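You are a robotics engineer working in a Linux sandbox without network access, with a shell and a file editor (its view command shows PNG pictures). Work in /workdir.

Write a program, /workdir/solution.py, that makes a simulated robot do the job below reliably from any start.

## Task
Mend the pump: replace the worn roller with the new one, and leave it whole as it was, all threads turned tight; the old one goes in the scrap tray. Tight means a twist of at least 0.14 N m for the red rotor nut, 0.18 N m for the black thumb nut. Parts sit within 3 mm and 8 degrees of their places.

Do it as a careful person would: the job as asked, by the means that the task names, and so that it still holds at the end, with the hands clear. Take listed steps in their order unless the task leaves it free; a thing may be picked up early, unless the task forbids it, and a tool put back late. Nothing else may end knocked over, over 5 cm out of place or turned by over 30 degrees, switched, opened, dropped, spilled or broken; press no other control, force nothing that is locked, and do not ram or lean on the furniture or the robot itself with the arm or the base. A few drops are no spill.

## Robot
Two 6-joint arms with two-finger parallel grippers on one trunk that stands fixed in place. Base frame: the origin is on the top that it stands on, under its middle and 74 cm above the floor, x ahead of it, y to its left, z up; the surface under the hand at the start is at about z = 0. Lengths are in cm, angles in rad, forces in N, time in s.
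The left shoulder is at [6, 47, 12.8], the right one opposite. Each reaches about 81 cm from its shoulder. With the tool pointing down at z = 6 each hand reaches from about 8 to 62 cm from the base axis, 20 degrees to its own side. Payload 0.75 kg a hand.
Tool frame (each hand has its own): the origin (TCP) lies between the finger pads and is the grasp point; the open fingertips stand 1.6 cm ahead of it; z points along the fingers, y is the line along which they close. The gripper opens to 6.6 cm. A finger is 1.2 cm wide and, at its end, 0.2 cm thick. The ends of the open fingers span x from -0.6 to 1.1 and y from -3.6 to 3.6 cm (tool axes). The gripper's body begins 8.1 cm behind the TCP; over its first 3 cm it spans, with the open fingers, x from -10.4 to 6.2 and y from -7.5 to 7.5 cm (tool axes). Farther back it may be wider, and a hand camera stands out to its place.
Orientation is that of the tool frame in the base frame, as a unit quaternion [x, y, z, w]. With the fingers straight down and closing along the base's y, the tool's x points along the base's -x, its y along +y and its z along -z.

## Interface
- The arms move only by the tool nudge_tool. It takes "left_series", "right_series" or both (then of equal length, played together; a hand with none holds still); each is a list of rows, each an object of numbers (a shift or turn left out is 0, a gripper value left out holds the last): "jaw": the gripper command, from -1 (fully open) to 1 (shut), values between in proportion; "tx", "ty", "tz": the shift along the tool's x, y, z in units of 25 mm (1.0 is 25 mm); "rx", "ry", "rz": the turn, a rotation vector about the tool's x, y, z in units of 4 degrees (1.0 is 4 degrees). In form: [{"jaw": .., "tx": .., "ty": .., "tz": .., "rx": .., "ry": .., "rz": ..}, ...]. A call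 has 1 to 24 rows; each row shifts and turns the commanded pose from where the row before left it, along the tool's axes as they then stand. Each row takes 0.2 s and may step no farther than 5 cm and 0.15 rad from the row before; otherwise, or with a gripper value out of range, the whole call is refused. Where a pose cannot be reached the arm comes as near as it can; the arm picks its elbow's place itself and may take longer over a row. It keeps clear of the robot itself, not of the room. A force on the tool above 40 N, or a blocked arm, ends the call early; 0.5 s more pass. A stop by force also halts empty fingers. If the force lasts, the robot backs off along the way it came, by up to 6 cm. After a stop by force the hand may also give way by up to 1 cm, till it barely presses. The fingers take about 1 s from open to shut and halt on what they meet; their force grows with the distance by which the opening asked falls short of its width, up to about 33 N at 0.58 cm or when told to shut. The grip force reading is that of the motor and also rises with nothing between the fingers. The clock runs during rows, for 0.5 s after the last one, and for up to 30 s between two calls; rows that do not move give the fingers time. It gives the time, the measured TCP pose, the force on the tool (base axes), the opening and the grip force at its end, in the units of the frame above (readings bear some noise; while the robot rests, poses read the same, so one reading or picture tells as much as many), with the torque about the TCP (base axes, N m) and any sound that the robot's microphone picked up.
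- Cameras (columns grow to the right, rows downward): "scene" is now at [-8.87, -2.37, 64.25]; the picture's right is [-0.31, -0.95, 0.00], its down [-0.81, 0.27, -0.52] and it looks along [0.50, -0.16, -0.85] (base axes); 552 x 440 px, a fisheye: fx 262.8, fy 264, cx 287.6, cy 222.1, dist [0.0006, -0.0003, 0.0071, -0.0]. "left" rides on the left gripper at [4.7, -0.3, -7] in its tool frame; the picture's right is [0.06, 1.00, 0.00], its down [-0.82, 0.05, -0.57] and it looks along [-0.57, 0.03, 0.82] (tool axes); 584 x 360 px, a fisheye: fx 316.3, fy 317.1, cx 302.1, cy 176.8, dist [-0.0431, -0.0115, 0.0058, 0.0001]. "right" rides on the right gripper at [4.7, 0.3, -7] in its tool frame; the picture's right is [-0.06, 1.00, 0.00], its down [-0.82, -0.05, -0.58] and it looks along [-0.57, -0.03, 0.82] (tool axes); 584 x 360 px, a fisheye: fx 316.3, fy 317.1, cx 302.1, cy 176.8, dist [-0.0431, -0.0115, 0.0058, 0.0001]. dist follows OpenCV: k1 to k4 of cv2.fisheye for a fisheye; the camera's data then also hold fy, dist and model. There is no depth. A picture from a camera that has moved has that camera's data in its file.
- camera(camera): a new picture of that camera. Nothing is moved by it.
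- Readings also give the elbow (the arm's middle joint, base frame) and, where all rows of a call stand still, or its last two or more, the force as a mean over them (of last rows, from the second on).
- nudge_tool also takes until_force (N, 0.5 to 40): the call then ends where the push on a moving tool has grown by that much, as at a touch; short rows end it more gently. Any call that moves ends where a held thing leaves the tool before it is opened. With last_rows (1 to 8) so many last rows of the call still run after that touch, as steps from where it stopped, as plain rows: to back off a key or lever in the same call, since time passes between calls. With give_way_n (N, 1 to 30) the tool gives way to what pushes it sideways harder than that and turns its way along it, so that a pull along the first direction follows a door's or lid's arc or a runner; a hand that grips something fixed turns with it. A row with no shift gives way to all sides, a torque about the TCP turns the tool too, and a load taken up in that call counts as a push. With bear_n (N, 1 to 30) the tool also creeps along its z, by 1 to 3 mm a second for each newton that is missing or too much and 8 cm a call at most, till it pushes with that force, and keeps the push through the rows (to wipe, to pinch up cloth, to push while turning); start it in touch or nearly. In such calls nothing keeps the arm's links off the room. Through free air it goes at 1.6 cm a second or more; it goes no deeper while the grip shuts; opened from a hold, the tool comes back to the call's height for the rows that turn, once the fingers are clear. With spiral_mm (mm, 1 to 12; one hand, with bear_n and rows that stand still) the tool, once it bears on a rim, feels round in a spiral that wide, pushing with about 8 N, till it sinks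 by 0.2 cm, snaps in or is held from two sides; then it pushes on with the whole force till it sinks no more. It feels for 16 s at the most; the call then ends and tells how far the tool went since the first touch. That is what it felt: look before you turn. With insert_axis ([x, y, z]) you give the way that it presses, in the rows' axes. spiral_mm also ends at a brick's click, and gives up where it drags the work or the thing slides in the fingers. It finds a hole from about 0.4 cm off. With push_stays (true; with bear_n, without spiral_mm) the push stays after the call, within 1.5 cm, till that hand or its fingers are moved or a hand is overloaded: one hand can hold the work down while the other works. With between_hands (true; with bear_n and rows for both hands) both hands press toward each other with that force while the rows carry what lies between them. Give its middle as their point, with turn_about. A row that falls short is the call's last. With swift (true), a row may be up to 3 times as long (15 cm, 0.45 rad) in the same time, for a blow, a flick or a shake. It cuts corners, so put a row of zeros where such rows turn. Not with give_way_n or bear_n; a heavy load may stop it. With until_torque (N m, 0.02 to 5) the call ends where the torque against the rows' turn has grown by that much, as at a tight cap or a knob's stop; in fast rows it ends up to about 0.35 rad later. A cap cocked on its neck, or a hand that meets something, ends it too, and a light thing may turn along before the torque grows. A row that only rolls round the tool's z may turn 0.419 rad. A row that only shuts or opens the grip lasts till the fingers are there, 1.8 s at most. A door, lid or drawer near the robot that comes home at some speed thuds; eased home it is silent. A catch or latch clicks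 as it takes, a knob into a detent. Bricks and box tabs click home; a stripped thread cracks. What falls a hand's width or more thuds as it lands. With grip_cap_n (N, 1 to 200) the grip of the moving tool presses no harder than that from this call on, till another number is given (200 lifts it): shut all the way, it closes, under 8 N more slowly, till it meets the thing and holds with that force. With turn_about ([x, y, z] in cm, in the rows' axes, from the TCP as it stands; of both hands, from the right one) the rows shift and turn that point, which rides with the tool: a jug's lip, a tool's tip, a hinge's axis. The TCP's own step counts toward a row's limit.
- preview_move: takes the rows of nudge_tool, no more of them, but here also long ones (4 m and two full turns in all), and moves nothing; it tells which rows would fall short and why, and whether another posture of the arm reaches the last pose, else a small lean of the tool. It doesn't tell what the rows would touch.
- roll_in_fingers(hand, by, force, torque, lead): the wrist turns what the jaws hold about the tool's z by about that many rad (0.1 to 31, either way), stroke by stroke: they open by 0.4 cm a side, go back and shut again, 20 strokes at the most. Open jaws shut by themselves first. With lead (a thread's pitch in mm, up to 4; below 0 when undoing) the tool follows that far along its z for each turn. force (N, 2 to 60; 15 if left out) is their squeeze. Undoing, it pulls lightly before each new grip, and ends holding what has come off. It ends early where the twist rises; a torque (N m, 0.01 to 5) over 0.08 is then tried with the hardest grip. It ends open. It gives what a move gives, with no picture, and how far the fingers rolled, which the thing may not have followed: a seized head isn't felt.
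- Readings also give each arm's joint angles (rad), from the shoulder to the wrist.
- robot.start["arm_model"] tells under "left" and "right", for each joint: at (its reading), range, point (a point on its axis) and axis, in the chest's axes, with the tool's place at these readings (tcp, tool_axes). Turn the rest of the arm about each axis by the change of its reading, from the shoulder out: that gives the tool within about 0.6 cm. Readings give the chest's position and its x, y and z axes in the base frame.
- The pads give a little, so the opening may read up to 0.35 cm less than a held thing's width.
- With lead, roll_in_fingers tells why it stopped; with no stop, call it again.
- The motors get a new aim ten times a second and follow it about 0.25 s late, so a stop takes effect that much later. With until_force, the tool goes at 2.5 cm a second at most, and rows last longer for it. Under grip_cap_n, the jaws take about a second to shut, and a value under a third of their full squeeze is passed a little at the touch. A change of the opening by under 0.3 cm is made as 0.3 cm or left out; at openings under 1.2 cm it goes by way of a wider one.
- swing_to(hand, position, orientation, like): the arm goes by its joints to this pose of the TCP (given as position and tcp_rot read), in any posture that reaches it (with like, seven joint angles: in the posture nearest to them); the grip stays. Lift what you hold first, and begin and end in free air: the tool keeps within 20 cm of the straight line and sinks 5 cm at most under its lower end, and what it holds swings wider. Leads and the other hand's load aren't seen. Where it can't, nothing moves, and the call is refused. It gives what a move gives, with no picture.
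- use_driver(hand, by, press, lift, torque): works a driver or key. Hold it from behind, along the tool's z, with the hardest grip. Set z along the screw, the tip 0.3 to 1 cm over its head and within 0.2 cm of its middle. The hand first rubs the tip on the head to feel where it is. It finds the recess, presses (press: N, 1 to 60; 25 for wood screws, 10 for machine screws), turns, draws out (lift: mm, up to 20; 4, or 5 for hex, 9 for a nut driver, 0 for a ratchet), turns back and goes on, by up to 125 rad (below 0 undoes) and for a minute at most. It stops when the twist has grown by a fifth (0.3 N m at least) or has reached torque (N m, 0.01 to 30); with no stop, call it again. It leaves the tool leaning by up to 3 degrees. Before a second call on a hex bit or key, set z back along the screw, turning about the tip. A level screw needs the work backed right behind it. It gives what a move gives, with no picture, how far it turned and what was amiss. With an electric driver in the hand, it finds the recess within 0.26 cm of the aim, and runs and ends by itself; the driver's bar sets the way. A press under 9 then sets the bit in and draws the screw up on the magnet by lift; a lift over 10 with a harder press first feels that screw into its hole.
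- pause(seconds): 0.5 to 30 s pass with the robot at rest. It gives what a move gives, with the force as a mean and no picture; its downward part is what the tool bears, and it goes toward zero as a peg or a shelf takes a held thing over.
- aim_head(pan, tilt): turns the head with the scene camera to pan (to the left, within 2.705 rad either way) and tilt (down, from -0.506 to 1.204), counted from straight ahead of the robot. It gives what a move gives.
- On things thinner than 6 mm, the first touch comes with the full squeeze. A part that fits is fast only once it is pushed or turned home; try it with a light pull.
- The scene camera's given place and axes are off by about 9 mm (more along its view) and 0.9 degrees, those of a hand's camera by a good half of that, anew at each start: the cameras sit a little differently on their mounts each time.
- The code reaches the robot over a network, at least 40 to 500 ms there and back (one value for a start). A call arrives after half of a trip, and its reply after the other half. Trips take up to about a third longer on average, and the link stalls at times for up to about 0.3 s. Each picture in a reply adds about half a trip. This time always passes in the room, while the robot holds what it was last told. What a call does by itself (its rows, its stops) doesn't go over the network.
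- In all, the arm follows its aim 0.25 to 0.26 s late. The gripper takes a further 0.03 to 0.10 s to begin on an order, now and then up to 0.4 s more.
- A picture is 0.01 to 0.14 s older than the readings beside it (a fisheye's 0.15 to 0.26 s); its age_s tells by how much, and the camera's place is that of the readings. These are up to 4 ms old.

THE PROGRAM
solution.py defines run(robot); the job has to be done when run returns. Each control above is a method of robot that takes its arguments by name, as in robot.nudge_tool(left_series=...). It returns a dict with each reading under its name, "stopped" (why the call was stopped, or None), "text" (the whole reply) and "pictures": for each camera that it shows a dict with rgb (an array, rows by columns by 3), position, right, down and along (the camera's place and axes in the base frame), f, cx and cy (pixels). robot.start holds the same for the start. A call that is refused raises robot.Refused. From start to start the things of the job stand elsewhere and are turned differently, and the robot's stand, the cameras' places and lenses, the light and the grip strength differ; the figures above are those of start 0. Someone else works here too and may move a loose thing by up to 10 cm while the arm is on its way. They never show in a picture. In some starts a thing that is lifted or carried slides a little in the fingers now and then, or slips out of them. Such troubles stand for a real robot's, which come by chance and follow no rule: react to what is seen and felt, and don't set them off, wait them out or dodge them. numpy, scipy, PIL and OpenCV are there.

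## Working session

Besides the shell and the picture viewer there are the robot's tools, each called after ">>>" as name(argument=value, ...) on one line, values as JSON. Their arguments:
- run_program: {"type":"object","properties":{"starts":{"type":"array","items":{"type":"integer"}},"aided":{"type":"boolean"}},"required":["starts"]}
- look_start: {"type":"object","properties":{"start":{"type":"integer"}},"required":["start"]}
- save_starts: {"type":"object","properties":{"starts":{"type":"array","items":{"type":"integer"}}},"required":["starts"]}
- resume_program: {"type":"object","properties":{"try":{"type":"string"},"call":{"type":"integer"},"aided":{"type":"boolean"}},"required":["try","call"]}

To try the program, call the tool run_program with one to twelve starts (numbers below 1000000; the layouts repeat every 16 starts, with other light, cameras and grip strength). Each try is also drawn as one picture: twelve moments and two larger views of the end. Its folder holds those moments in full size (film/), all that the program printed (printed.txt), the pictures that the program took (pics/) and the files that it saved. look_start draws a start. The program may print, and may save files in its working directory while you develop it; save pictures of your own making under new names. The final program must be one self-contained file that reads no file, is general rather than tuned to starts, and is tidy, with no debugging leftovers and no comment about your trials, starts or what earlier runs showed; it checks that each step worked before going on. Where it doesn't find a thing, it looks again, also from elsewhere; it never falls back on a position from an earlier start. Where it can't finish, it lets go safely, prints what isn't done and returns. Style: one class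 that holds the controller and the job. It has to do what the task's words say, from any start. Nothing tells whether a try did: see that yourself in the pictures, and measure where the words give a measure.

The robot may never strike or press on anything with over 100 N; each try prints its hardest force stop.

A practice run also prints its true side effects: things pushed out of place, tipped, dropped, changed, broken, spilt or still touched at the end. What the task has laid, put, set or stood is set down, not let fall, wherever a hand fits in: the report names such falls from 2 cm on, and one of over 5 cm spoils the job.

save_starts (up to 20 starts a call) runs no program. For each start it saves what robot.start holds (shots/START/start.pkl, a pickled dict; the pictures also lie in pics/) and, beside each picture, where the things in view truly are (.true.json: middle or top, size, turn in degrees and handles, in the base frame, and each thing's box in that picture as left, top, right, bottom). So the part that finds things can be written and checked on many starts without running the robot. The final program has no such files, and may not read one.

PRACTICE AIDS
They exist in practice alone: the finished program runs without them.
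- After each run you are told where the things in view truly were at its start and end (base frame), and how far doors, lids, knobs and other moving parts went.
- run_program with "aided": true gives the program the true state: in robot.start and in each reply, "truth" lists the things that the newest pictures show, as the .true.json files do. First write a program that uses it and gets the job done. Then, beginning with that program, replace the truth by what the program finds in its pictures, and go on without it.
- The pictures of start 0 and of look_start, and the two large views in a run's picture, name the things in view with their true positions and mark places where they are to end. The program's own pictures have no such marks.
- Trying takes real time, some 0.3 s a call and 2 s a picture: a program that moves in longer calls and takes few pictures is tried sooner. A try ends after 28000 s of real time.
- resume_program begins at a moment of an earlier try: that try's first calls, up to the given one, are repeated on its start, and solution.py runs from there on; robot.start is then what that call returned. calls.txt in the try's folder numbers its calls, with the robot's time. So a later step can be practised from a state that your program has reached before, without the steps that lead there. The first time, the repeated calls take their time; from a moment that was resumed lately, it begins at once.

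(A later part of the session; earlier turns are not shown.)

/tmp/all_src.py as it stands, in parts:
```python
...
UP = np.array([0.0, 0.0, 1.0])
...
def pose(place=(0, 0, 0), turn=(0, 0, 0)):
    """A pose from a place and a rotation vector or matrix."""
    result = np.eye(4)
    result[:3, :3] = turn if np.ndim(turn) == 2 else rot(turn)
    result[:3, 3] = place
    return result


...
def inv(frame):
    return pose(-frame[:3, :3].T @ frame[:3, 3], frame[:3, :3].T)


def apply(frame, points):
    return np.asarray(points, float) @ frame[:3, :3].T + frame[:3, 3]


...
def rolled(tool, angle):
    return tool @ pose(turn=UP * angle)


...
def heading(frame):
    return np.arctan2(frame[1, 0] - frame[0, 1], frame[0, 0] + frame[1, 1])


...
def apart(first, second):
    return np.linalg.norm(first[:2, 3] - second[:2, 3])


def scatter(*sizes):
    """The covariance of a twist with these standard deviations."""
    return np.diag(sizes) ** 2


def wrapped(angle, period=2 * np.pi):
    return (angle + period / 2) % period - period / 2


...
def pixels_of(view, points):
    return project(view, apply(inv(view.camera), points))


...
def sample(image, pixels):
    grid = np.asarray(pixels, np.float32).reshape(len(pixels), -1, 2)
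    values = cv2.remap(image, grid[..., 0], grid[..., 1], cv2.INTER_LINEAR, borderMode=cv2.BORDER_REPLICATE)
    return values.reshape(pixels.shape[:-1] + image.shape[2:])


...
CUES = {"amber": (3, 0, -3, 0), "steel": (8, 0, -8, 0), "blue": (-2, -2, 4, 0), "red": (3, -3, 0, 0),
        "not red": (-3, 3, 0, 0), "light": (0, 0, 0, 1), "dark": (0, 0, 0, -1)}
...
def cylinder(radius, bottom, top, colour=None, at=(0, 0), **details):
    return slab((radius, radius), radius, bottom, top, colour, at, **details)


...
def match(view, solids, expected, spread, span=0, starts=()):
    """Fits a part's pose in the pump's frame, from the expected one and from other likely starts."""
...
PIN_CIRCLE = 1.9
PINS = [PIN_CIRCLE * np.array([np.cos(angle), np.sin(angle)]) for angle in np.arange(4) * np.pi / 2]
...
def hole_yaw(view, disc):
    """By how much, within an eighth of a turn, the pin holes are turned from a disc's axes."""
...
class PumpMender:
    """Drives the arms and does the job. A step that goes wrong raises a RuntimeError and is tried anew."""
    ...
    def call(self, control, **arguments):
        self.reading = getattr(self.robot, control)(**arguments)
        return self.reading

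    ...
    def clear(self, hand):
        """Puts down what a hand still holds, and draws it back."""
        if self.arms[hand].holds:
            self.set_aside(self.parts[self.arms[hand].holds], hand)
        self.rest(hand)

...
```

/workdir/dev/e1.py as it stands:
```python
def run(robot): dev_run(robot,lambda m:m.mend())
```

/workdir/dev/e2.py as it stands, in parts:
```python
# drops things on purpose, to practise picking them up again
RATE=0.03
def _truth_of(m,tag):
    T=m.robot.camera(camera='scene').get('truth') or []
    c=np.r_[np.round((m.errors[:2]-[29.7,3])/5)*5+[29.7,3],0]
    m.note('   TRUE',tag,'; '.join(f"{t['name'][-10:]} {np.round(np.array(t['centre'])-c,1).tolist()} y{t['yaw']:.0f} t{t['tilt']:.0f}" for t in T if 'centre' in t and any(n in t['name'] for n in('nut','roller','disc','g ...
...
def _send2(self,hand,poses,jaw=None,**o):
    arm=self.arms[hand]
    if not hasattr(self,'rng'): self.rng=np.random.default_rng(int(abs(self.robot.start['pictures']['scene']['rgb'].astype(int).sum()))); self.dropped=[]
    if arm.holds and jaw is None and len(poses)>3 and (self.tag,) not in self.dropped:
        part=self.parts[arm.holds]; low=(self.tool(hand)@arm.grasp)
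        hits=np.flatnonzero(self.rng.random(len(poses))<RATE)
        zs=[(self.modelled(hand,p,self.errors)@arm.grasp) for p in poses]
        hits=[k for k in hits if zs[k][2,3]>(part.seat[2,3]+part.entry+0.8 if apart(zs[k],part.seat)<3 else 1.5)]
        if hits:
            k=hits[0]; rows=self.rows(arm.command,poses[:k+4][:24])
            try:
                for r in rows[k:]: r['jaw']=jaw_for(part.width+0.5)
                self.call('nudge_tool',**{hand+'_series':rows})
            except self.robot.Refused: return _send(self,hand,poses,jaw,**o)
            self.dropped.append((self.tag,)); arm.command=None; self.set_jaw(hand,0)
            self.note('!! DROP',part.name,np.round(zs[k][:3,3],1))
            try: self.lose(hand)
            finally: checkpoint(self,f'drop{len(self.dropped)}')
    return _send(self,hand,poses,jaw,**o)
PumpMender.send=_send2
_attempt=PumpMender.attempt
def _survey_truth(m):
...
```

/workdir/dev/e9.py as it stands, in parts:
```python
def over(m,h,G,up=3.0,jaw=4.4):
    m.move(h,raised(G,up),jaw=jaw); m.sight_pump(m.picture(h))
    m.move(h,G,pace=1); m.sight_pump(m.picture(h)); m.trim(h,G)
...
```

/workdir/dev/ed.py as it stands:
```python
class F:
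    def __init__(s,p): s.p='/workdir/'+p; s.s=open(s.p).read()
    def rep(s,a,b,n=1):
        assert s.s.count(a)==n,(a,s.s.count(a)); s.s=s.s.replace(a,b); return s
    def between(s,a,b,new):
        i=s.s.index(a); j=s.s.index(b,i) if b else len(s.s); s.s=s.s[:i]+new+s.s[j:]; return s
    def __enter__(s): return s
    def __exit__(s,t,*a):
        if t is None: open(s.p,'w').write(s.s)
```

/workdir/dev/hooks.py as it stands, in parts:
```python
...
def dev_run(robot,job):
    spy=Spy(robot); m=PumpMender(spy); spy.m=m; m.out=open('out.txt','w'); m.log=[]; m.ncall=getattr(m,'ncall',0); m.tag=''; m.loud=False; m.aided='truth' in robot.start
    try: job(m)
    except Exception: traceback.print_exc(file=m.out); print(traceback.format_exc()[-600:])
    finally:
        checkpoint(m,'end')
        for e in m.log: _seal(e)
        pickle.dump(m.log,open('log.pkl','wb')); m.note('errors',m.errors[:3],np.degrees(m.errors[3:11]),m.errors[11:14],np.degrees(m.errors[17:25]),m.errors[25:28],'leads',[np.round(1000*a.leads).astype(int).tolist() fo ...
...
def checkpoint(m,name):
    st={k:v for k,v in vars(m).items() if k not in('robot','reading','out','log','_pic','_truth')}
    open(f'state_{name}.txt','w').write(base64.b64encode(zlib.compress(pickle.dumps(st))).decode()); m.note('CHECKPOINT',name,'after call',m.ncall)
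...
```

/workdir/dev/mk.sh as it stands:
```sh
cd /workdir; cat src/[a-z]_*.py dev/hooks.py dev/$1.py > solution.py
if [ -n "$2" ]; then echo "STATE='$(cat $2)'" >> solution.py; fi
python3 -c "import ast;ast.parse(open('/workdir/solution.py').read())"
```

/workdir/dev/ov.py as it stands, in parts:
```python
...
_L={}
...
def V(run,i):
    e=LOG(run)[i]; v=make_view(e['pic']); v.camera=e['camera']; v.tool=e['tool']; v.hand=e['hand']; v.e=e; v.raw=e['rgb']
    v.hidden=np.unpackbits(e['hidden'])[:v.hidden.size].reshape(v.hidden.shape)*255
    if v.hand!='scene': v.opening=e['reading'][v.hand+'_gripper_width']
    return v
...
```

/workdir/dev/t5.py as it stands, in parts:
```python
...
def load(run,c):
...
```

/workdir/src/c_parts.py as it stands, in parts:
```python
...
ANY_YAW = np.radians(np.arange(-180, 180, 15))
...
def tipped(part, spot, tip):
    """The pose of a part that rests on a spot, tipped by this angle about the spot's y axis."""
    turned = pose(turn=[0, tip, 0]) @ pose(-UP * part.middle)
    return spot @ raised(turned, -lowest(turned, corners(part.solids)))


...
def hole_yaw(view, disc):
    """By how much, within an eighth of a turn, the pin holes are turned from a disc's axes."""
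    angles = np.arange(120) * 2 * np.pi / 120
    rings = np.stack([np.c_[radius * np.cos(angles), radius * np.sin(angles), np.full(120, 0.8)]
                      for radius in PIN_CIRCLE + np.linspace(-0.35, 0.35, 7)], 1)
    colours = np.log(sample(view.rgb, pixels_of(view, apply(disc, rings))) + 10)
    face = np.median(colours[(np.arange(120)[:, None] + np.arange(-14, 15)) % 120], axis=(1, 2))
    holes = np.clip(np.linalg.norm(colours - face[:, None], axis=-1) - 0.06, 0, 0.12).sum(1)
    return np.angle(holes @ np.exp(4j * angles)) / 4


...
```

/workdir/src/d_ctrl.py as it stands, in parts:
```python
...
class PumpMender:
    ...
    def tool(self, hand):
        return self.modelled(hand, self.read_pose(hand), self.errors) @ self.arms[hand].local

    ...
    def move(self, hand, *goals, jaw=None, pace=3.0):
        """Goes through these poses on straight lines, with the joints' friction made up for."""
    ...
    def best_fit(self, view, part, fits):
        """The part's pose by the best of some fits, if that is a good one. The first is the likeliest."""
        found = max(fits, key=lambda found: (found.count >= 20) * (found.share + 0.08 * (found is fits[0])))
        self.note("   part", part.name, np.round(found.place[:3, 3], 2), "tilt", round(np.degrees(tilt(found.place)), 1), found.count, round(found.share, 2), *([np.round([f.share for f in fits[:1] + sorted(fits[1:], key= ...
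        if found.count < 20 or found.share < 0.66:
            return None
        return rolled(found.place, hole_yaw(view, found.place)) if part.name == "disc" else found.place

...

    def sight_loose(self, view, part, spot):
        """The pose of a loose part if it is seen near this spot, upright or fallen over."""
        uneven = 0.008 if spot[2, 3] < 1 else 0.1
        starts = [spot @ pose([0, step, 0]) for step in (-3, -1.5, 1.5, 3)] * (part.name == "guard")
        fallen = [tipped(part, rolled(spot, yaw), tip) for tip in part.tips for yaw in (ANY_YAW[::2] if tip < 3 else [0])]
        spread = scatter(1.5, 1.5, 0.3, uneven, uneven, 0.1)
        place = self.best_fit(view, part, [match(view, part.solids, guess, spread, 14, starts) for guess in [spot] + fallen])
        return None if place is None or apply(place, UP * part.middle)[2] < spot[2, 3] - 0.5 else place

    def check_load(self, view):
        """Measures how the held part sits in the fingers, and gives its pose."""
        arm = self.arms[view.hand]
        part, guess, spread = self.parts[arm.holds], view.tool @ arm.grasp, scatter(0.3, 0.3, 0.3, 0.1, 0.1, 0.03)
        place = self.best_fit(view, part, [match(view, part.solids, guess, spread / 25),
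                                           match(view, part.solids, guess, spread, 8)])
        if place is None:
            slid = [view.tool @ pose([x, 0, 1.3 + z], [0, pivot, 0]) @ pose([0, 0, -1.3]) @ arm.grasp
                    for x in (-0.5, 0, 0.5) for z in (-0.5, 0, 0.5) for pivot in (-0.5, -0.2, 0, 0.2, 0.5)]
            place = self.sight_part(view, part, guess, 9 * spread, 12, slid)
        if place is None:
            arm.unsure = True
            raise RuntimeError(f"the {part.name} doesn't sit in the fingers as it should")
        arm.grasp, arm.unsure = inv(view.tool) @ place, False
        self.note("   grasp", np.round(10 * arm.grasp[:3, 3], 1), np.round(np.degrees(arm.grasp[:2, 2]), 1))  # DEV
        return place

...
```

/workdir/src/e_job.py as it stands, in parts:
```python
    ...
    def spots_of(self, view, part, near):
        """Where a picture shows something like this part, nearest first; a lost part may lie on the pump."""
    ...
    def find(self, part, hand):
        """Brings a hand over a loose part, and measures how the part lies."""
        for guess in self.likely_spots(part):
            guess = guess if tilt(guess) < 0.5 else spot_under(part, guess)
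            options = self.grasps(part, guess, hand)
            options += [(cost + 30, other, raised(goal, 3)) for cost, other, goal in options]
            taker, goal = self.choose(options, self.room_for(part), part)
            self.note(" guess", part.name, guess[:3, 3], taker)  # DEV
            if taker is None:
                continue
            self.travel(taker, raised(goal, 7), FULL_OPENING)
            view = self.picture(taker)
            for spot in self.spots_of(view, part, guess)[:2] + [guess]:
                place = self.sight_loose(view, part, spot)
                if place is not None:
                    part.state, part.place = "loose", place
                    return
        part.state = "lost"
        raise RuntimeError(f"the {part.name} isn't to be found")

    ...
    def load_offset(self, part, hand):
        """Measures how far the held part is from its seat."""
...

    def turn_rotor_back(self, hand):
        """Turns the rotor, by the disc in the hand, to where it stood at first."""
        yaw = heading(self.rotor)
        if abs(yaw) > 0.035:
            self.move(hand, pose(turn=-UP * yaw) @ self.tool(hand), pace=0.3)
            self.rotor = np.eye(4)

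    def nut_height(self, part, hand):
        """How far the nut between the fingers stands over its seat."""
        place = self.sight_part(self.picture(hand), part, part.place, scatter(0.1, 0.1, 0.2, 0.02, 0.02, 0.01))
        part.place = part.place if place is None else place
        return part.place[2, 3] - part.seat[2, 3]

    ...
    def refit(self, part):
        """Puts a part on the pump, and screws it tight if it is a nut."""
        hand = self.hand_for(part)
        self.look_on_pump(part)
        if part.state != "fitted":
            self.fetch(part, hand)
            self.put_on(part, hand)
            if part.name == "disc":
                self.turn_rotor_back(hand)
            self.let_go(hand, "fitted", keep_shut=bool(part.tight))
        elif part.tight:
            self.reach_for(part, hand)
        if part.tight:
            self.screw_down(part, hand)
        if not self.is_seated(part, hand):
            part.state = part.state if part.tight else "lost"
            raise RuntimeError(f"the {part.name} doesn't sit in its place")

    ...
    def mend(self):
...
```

View /workdir/view/a.png

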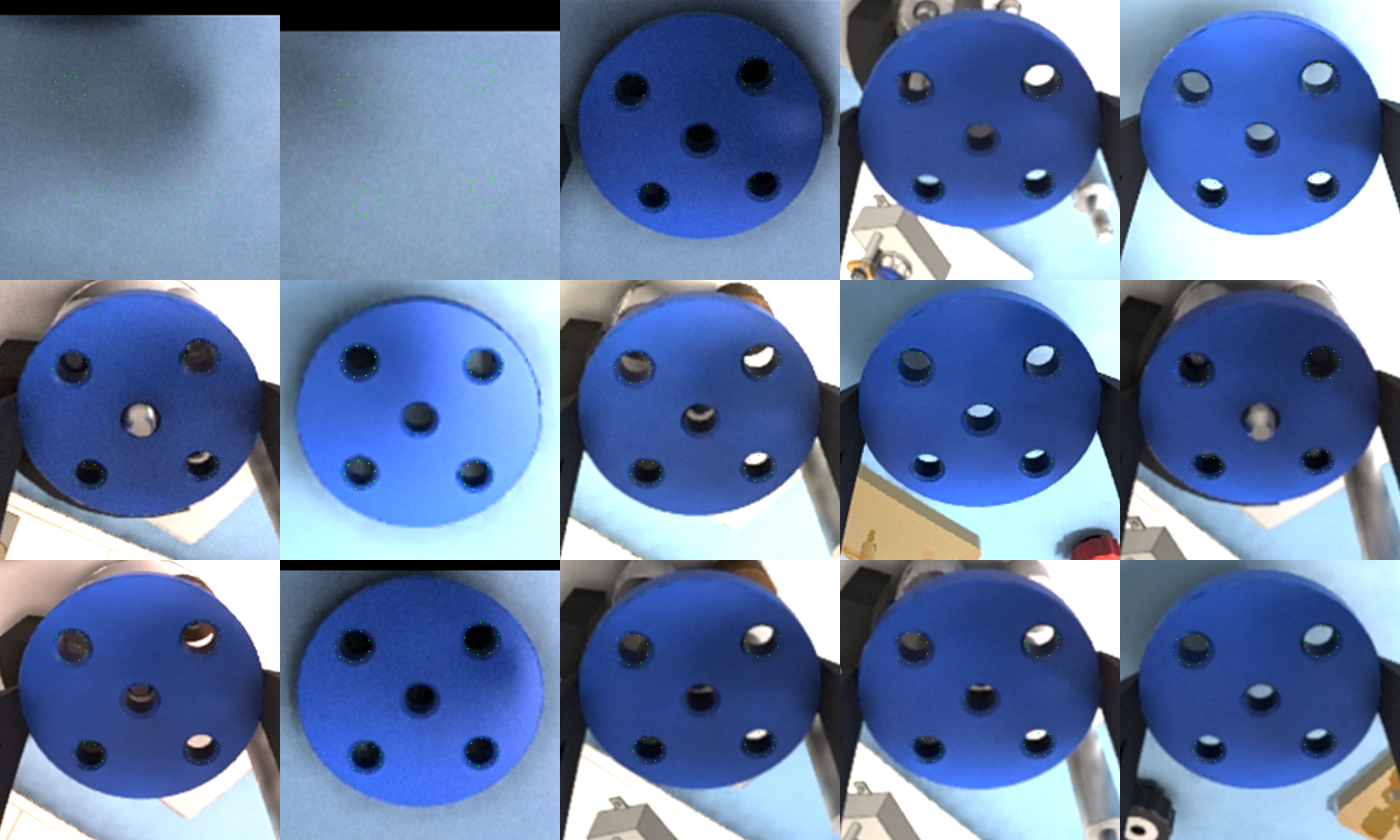

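```bash
cd /workdir/dev; cat > t24.py <<'E'
from ov import *
from ov import _L
R=[x for r in pickle.load(open('/tmp/disc.pkl','rb')) for x in r if not (x[0]=='020_start30' and x[1] in(68,69))]
def A(view,disc,lo,span,per,win=14,half=.35):
    angles = np.arange(120) * 2 * np.pi / 120
    rings = np.stack([np.c_[radius * np.cos(angles), radius * np.sin(angles), np.full(120, 0.8)] for radius in PIN_CIRCLE + np.linspace(-half, half, 7)], 1)
    colours = np.log(sample(view.rgb, pixels_of(view, apply(disc, rings))) + 10)
    w=colours[(np.arange(120)[:, None] + np.arange(-win, win+1)) % 120]
    face = np.median(w, axis=1) if per else np.median(w,axis=(1,2))[:,None]
    holes = np.clip(np.linalg.norm(colours - face, axis=-1) - lo, 0, span).sum(1)
    return np.angle(holes @ np.exp(4j * angles)) / 4
def C(view,disc,r,col,it=(6,4,3,2)):
    y=hole_yaw(view,disc); d=rolled(disc,y)
    solids=[cylinder(2.71,0,.8,'blue')]+[cylinder(r,.8,.8,col,p,weight=.5) for p in PINS]
    f=match(view,solids,d,scatter(.1,.1,.1,.03,.03,.15))
    return wrapped(heading(f.place)-heading(disc),np.pi/2)
CUES['not blue']=(2,2,-4,0)
M={'old':lambda v,d:hole_yaw(v,d),'A1':lambda v,d:A(v,d,.12,.1,1),'A2':lambda v,d:A(v,d,.2,.1,1),'A3':lambda v,d:A(v,d,.15,.1,1,9),'A4':lambda v,d:A(v,d,.1,.1,1,9),'A5':lambda v,d:A(v,d,.25,.15,1,9,.25),'A6':lambda v,d:A(v,d,.15,.1,1,9,.25),
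 'C.36':lambda v,d:C(v,d,.36,'any'),'C.4':lambda v,d:C(v,d,.4,'any'),'C.33':lambda v,d:C(v,d,.33,'any'),'Cnb':lambda v,d:C(v,d,.34,'not blue')}
E={k:[] for k in M}; last=None
for run,i,tag,p,err,place,yaw in R:
    if run!=last: _L.clear(); last=run
    v=V(run,i)
    for k,f in M.items(): E[k].append(wrapped(np.degrees(heading(place)+f(v,place)+v.e['errors'][2])-yaw,90))
for k,e in E.items():
    e=np.array(e); print(k,'mean %.2f sd %.2f'%(e.mean(),e.std()),np.sort(np.abs(e))[-8:], (np.abs(e)>2).sum(),len(e))
E
./R t24.py
```

```text
old mean 0.02 sd 1.54 [4.4  4.46 4.56 4.72 5.01 5.14 5.31 7.27] 43 307
A1 mean 0.42 sd 0.89 [2.67 2.78 2.81 2.94 2.94 2.94 3.51 3.67] 17 307
A2 mean 0.36 sd 0.73 [2.46 2.49 2.55 2.74 3.01 3.38 3.4  3.49] 10 307
A3 mean 0.34 sd 0.63 [1.78 1.81 1.84 1.89 1.91 2.03 2.07 2.74] 3 307
A4 mean 0.39 sd 0.78 [2.11 2.15 2.17 2.25 2.26 2.86 2.91 3.39] 8 307
A5 mean 0.21 sd 0.54 [1.24 1.25 1.27 1.29 1.3  1.43 1.43 1.59] 0 307
A6 mean 0.34 sd 0.64 [1.78 1.82 1.86 1.88 1.88 1.89 2.26 2.91] 2 307
C.36 mean 0.23 sd 1.02 [2.53 2.57 2.65 2.7  2.74 3.05 3.11 3.42] 15 307
C.4 mean 0.02 sd 0.73 [1.75 1.78 1.81 1.88 1.95 1.99 2.4  2.48] 2 307
C.33 mean 0.19 sd 1.17 [3.09 3.11 3.15 3.38 3.5  3.56 3.75 4.88] 31 307
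Cnb mean 0.06 sd 1.15 [2.84 2.98 2.98 3.15 3.37 3.4  3.44 6.45] 29 307
```

```bash
cd /workdir/dev; cat > /tmp/p1.py <<'E'
from ed import F
with F('src/c_parts.py') as f:
    f.rep("np.linspace(-0.35, 0.35, 7)], 1)","np.linspace(-0.25, 0.25, 7)], 1)")
    f.between("    face = np.median(colours[","    return np.angle(holes","""    face = np.median(colours[(np.arange(120)[:, None] + np.arange(-9, 10)) % 120], axis=1)
    holes = np.clip(np.linalg.norm(colours - face, axis=-1) - 0.25, 0, 0.15).sum(1)
""")
with F('src/d_ctrl.py') as f:
    f.between("    def sight_loose(","    def check_load(",'''    def sight_loose(self, view, part, spots):
        """The pose of a loose part if it is seen near one of these spots, upright or fallen over."""
        def fit_at(spot, guess):
            uneven = 0.008 if spot[2, 3] < 1 else 0.1
            starts = [guess @ pose([0, step, 0]) for step in (-3, -1.5, 1.5, 3)] * (part.name == "guard")
            found = match(view, part.solids, guess, scatter(1.5, 1.5, 0.3, uneven, uneven, 0.1), 14, starts)
            found.share *= found.count >= 20 and apply(found.place, UP * part.middle)[2] > spot[2, 3] - 0.5
            return found

        upright = [fit_at(spot, spot) for spot in spots]
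        upright.sort(key=lambda found: -min(found.share, 0.85))
        fallen = [fit_at(spot, tipped(part, rolled(spot, yaw), tip)) for spot in spots * bool(upright[0].share < 0.85)
                  for tip in part.tips for yaw in (ANY_YAW[::2] if tip < 3 else [0])]
        self.note("   fallen", np.round(sorted([f.share for f in fallen])[-3:], 2), "upright", np.round([f.share for f in upright], 2))  # DEV
        return self.best_fit(view, part, upright[:1] + [found for found in fallen if found.share > 0.78])

''')
with F('src/e_job.py') as f:
    f.between("            for spot in self.spots_of(view, part, guess)[:2] + [guess]:","        part.state = \"lost\"\n        raise","""            spots = [spot for spot in self.spots_of(view, part, guess)[:3] if apart(spot, guess) < 13]
            place = self.sight_loose(view, part, sorted(spots + [guess], key=lambda spot: abs(apart(spot, guess) - 0.7)))
            if place is not None:
                part.state, part.place = "loose", place
                return
""")
    f.between("    def turn_rotor_back(","    def nut_height(",'''    def turn_rotor_back(self, disc, hand):
        """Turns the rotor, by the disc in the hand, to where it stood at first."""
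        for _ in range(3):
            self.load_offset(disc, hand)
            yaw = wrapped(heading(self.tool(hand) @ self.arms[hand].grasp), disc.period)
            self.note("   disc yaw", round(np.degrees(yaw), 1))  # DEV
            self.rotor = pose(turn=UP * yaw)
            if abs(yaw) < 0.025:
                return
            self.move(hand, inv(self.rotor) @ self.tool(hand), pace=0.3)

''')
    f.rep("self.turn_rotor_back(hand)","self.turn_rotor_back(part, hand)")
E
./R /tmp/p1.py; cd ..; sh dev/mk.sh e1; for s in 1 3 9; do echo "-- $s"; grep -E 'DROP|CHECKPOINT drop|TRUE after' runs/022_start$s/out.txt | cut -c1-330; done
```

```text
-- 1
[53] !! DROP left thumb nut [-4.   8.3 16.3]
[53] CHECKPOINT drop1 after call 53
[56]    TRUE after roller [-21.1, -0.2, 1.1] y-86 t0; roller [1.9, 0.0, 7.3] y-90 t0; rotor disc [0.0, 0.0, 8.9] y-90 t0; pump guard [0.0, 0.0, 11.7] y-90 t0;  thumb nut [-24.0, 11.9, 0.9] y87 t180;  thumb nut [0.0, -6.0, 13.0] y-90 t0; orn roller [-1.9, 0.0, 7.3] y-90 t0
[79] !! DROP right thumb nut [ 0.2 -6.  16.3]
[79] CHECKPOINT drop2 after call 79
[83]    TRUE after roller [-21.1, -0.2, 1.1] y-86 t0; rotor disc [0.0, 0.0, 8.9] y-90 t0; pump guard [0.0, 0.0, 11.7] y-90 t0;  thumb nut [-24.0, 11.9, 0.9] y87 t180;  thumb nut [0.0, -6.0, 13.6] y108 t0; orn roller [-1.9, 0.0, 7.3] y-90 t0
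[131] !! DROP rotor nut [-2.9 -1.3 17. ]
[131] CHECKPOINT drop3 after call 131
[134]    TRUE after roller [-21.1, -0.2, 1.1] y-86 t0; roller [1.9, 0.0, 7.3] y-90 t0; roller [0.0, 1.9, 7.3] y-90 t0; rotor disc [0.0, 0.0, 8.9] y-90 t0; pump guard [-13.7, 8.8, 0.4] y-90 t0;  rotor nut [-3.4, -1.3, 6.4] y89 t63;  thumb nut [-24.0, 11.9, 0.9] y87 t180;  thumb nut [-13.8, 2.8, 1.7] y108 t0; orn roller [-1.9, 0.0
[163] !! DROP worn roller [-1.5  0.2 11.5]
[163] CHECKPOINT drop4 after call 163
[166]    TRUE after roller [-21.1, -0.2, 1.1] y-86 t0; roller [0.0, -1.9, 7.3] y-92 t0; roller [1.9, 0.0, 7.3] y-91 t0; rotor disc [-13.9, -5.9, 0.4] y-87 t0; pump guard [-13.7, 8.8, 0.4] y-90 t0;  rotor nut [-3.6, -1.3, 6.3] y86 t52;  thumb nut [-24.0, 11.9, 0.9] y87 t180;  thumb nut [-13.8, 2.8, 1.7] y108 t0; orn roller [-1.9,
-- 3
[52] !! DROP left thumb nut [-3.1 10.5 16.4]
[52] CHECKPOINT drop1 after call 52
[55]    TRUE after roller [-8.9, 3.4, 1.1] y77 t0; rotor disc [0.0, 0.0, 8.9] y-90 t0; pump guard [0.0, 0.0, 11.7] y-90 t0;  thumb nut [-14.1, 26.4, 0.9] y-143 t0;  thumb nut [0.0, -6.0, 13.0] y-90 t0; orn roller [-1.9, 0.0, 7.3] y-90 t0
[78] !! DROP right thumb nut [-0.1 -5.8 15.5]
[78] CHECKPOINT drop2 after call 78
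[82]    TRUE after roller [-8.9, 3.4, 1.1] y77 t0; rotor disc [0.0, 0.0, 8.9] y-90 t0; pump guard [0.0, 0.0, 11.7] y-90 t0;  thumb nut [-14.1, 26.4, 0.9] y-143 t0;  thumb nut [0.0, -6.0, 13.6] y111 t0; orn roller [-1.9, 0.0, 7.3] y-90 t0
[95] !! DROP guard [-14.8  -5.2  13.3]
[95] CHECKPOINT drop3 after call 95
[98]    TRUE after roller [-8.9, 3.4, 1.1] y77 t0; rotor disc [0.0, 0.0, 8.9] y-90 t0; pump guard [-15.1, -4.9, 0.4] y-89 t0;  rotor nut [0.0, 0.0, 10.2] y-90 t0;  thumb nut [-14.1, 26.4, 0.9] y-143 t0;  thumb nut [-15.3, -5.8, 1.7] y-129 t180; orn roller [-1.9, 0.0, 7.3] y-90 t0
[122] !! DROP rotor nut [ 0.1 -0.2 12.9]
[122] CHECKPOINT drop4 after call 122
[125]    TRUE after roller [-8.9, 3.4, 1.1] y77 t0; rotor disc [0.0, 0.0, 8.9] y-90 t0; pump guard [-15.1, -4.9, 0.4] y-89 t0;  rotor nut [0.0, 0.1, 10.8] y101 t0;  thumb nut [-14.1, 26.4, 0.9] y-143 t0;  thumb nut [-15.3, -5.8, 1.7] y-129 t180; orn roller [-1.9, 0.0, 7.3] y-90 t0
[136] !! DROP disc [ 0.  -0.2 12.4]
[136] CHECKPOINT drop5 after call 136
[139]    TRUE after roller [-8.9, 3.4, 1.1] y77 t0; rotor disc [0.0, 0.1, 8.9] y-90 t0; pump guard [-15.1, -4.9, 0.4] y-89 t0;  rotor nut [2.6, 29.2, 23.7] y146 t1;  thumb nut [-14.1, 26.4, 0.9] y-143 t0;  thumb nut [-15.3, -5.8, 1.7] y-129 t180; orn roller [-1.9, 0.0, 7.3] y-90 t0
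[173] !! DROP worn roller [-1.3 26.2 21.4]
[173] CHECKPOINT drop6 after call 173
[176]    TRUE after roller [-8.9, 3.4, 1.1] y77 t0; rotor disc [0.0, 0.0, 8.9] y-90 t0; pump guard [-15.1, -4.9, 0.4] y-89 t0;  rotor nut [5.8, 37.4, 1.4] y-6 t90;  thumb nut [-14.1, 26.4, 0.9] y-143 t0;  thumb nut [-15.3, -5.8, 1.7] y-129 t180; orn roller [-1.9, 0.0, 7.3] y-89 t0
-- 9
[48] !! DROP left thumb nut [ 0.   5.9 14.7]
[48] CHECKPOINT drop1 after call 48
[51]    TRUE after roller [4.9, -11.8, 1.1] y142 t0; rotor disc [0.0, 0.0, 8.9] y-90 t0; pump guard [0.0, 0.0, 11.7] y-90 t0;  thumb nut [0.0, 6.0, 13.6] y114 t0;  thumb nut [0.0, -6.0, 13.0] y-90 t0; orn roller [-1.9, 0.0, 7.3] y-90 t0
[80] !! DROP right thumb nut [-1.1 -8.2 17. ]
[80] CHECKPOINT drop2 after call 80
[83]    TRUE after roller [4.9, -11.8, 1.1] y142 t0; roller [1.9, 0.0, 7.3] y-90 t0; rotor disc [0.0, 0.0, 8.9] y-90 t0; pump guard [0.0, 0.0, 11.7] y-90 t0;  thumb nut [0.0, 6.0, 13.6] y114 t0;  thumb nut [-30.5, -9.2, 1.4] y-7 t90; orn roller [-1.9, 0.0, 7.3] y-90 t0
[93] !! DROP guard [ 0.3  0.1 14.7]
[93] CHECKPOINT drop3 after call 93
[96]    TRUE after roller [4.9, -11.8, 1.1] y142 t0; rotor disc [0.0, 0.0, 8.9] y-90 t0; pump guard [0.0, 0.0, 11.7] y-90 t0;  thumb nut [0.0, 6.0, 13.6] y114 t0;  thumb nut [-30.5, -9.2, 1.4] y-7 t90; orn roller [-1.9, 0.0, 7.3] y-90 t0
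```

```bash
cd /workdir/dev; cat > /tmp/p2.py <<'E'
from ed import F
with F('src/e_job.py') as f:
    f.rep("sorted(spots + [guess], key=lambda spot: abs(apart(spot, guess) - 0.7))","spots + [guess]")
E
./R /tmp/p2.py; python3 - <<'E'
s=open('/workdir/dev/e2.py').read()
s=s[:s.index('_attempt=PumpMender.attempt')].replace('RATE=0.03','RATE=0.016')
s=s.replace("finally: checkpoint(self,f'drop{len(self.dropped)}')","finally: self.call('pause',seconds=2); checkpoint(self,f'drop{len(self.dropped)}'); _truth_of(self,'after')")
s+="def run(robot): dev_run(robot,lambda m:m.mend())\n"
open('/workdir/dev/e16.py','w').write(s)
E
cd ..; sh dev/mk.sh e16
```

```text
(no output)
```

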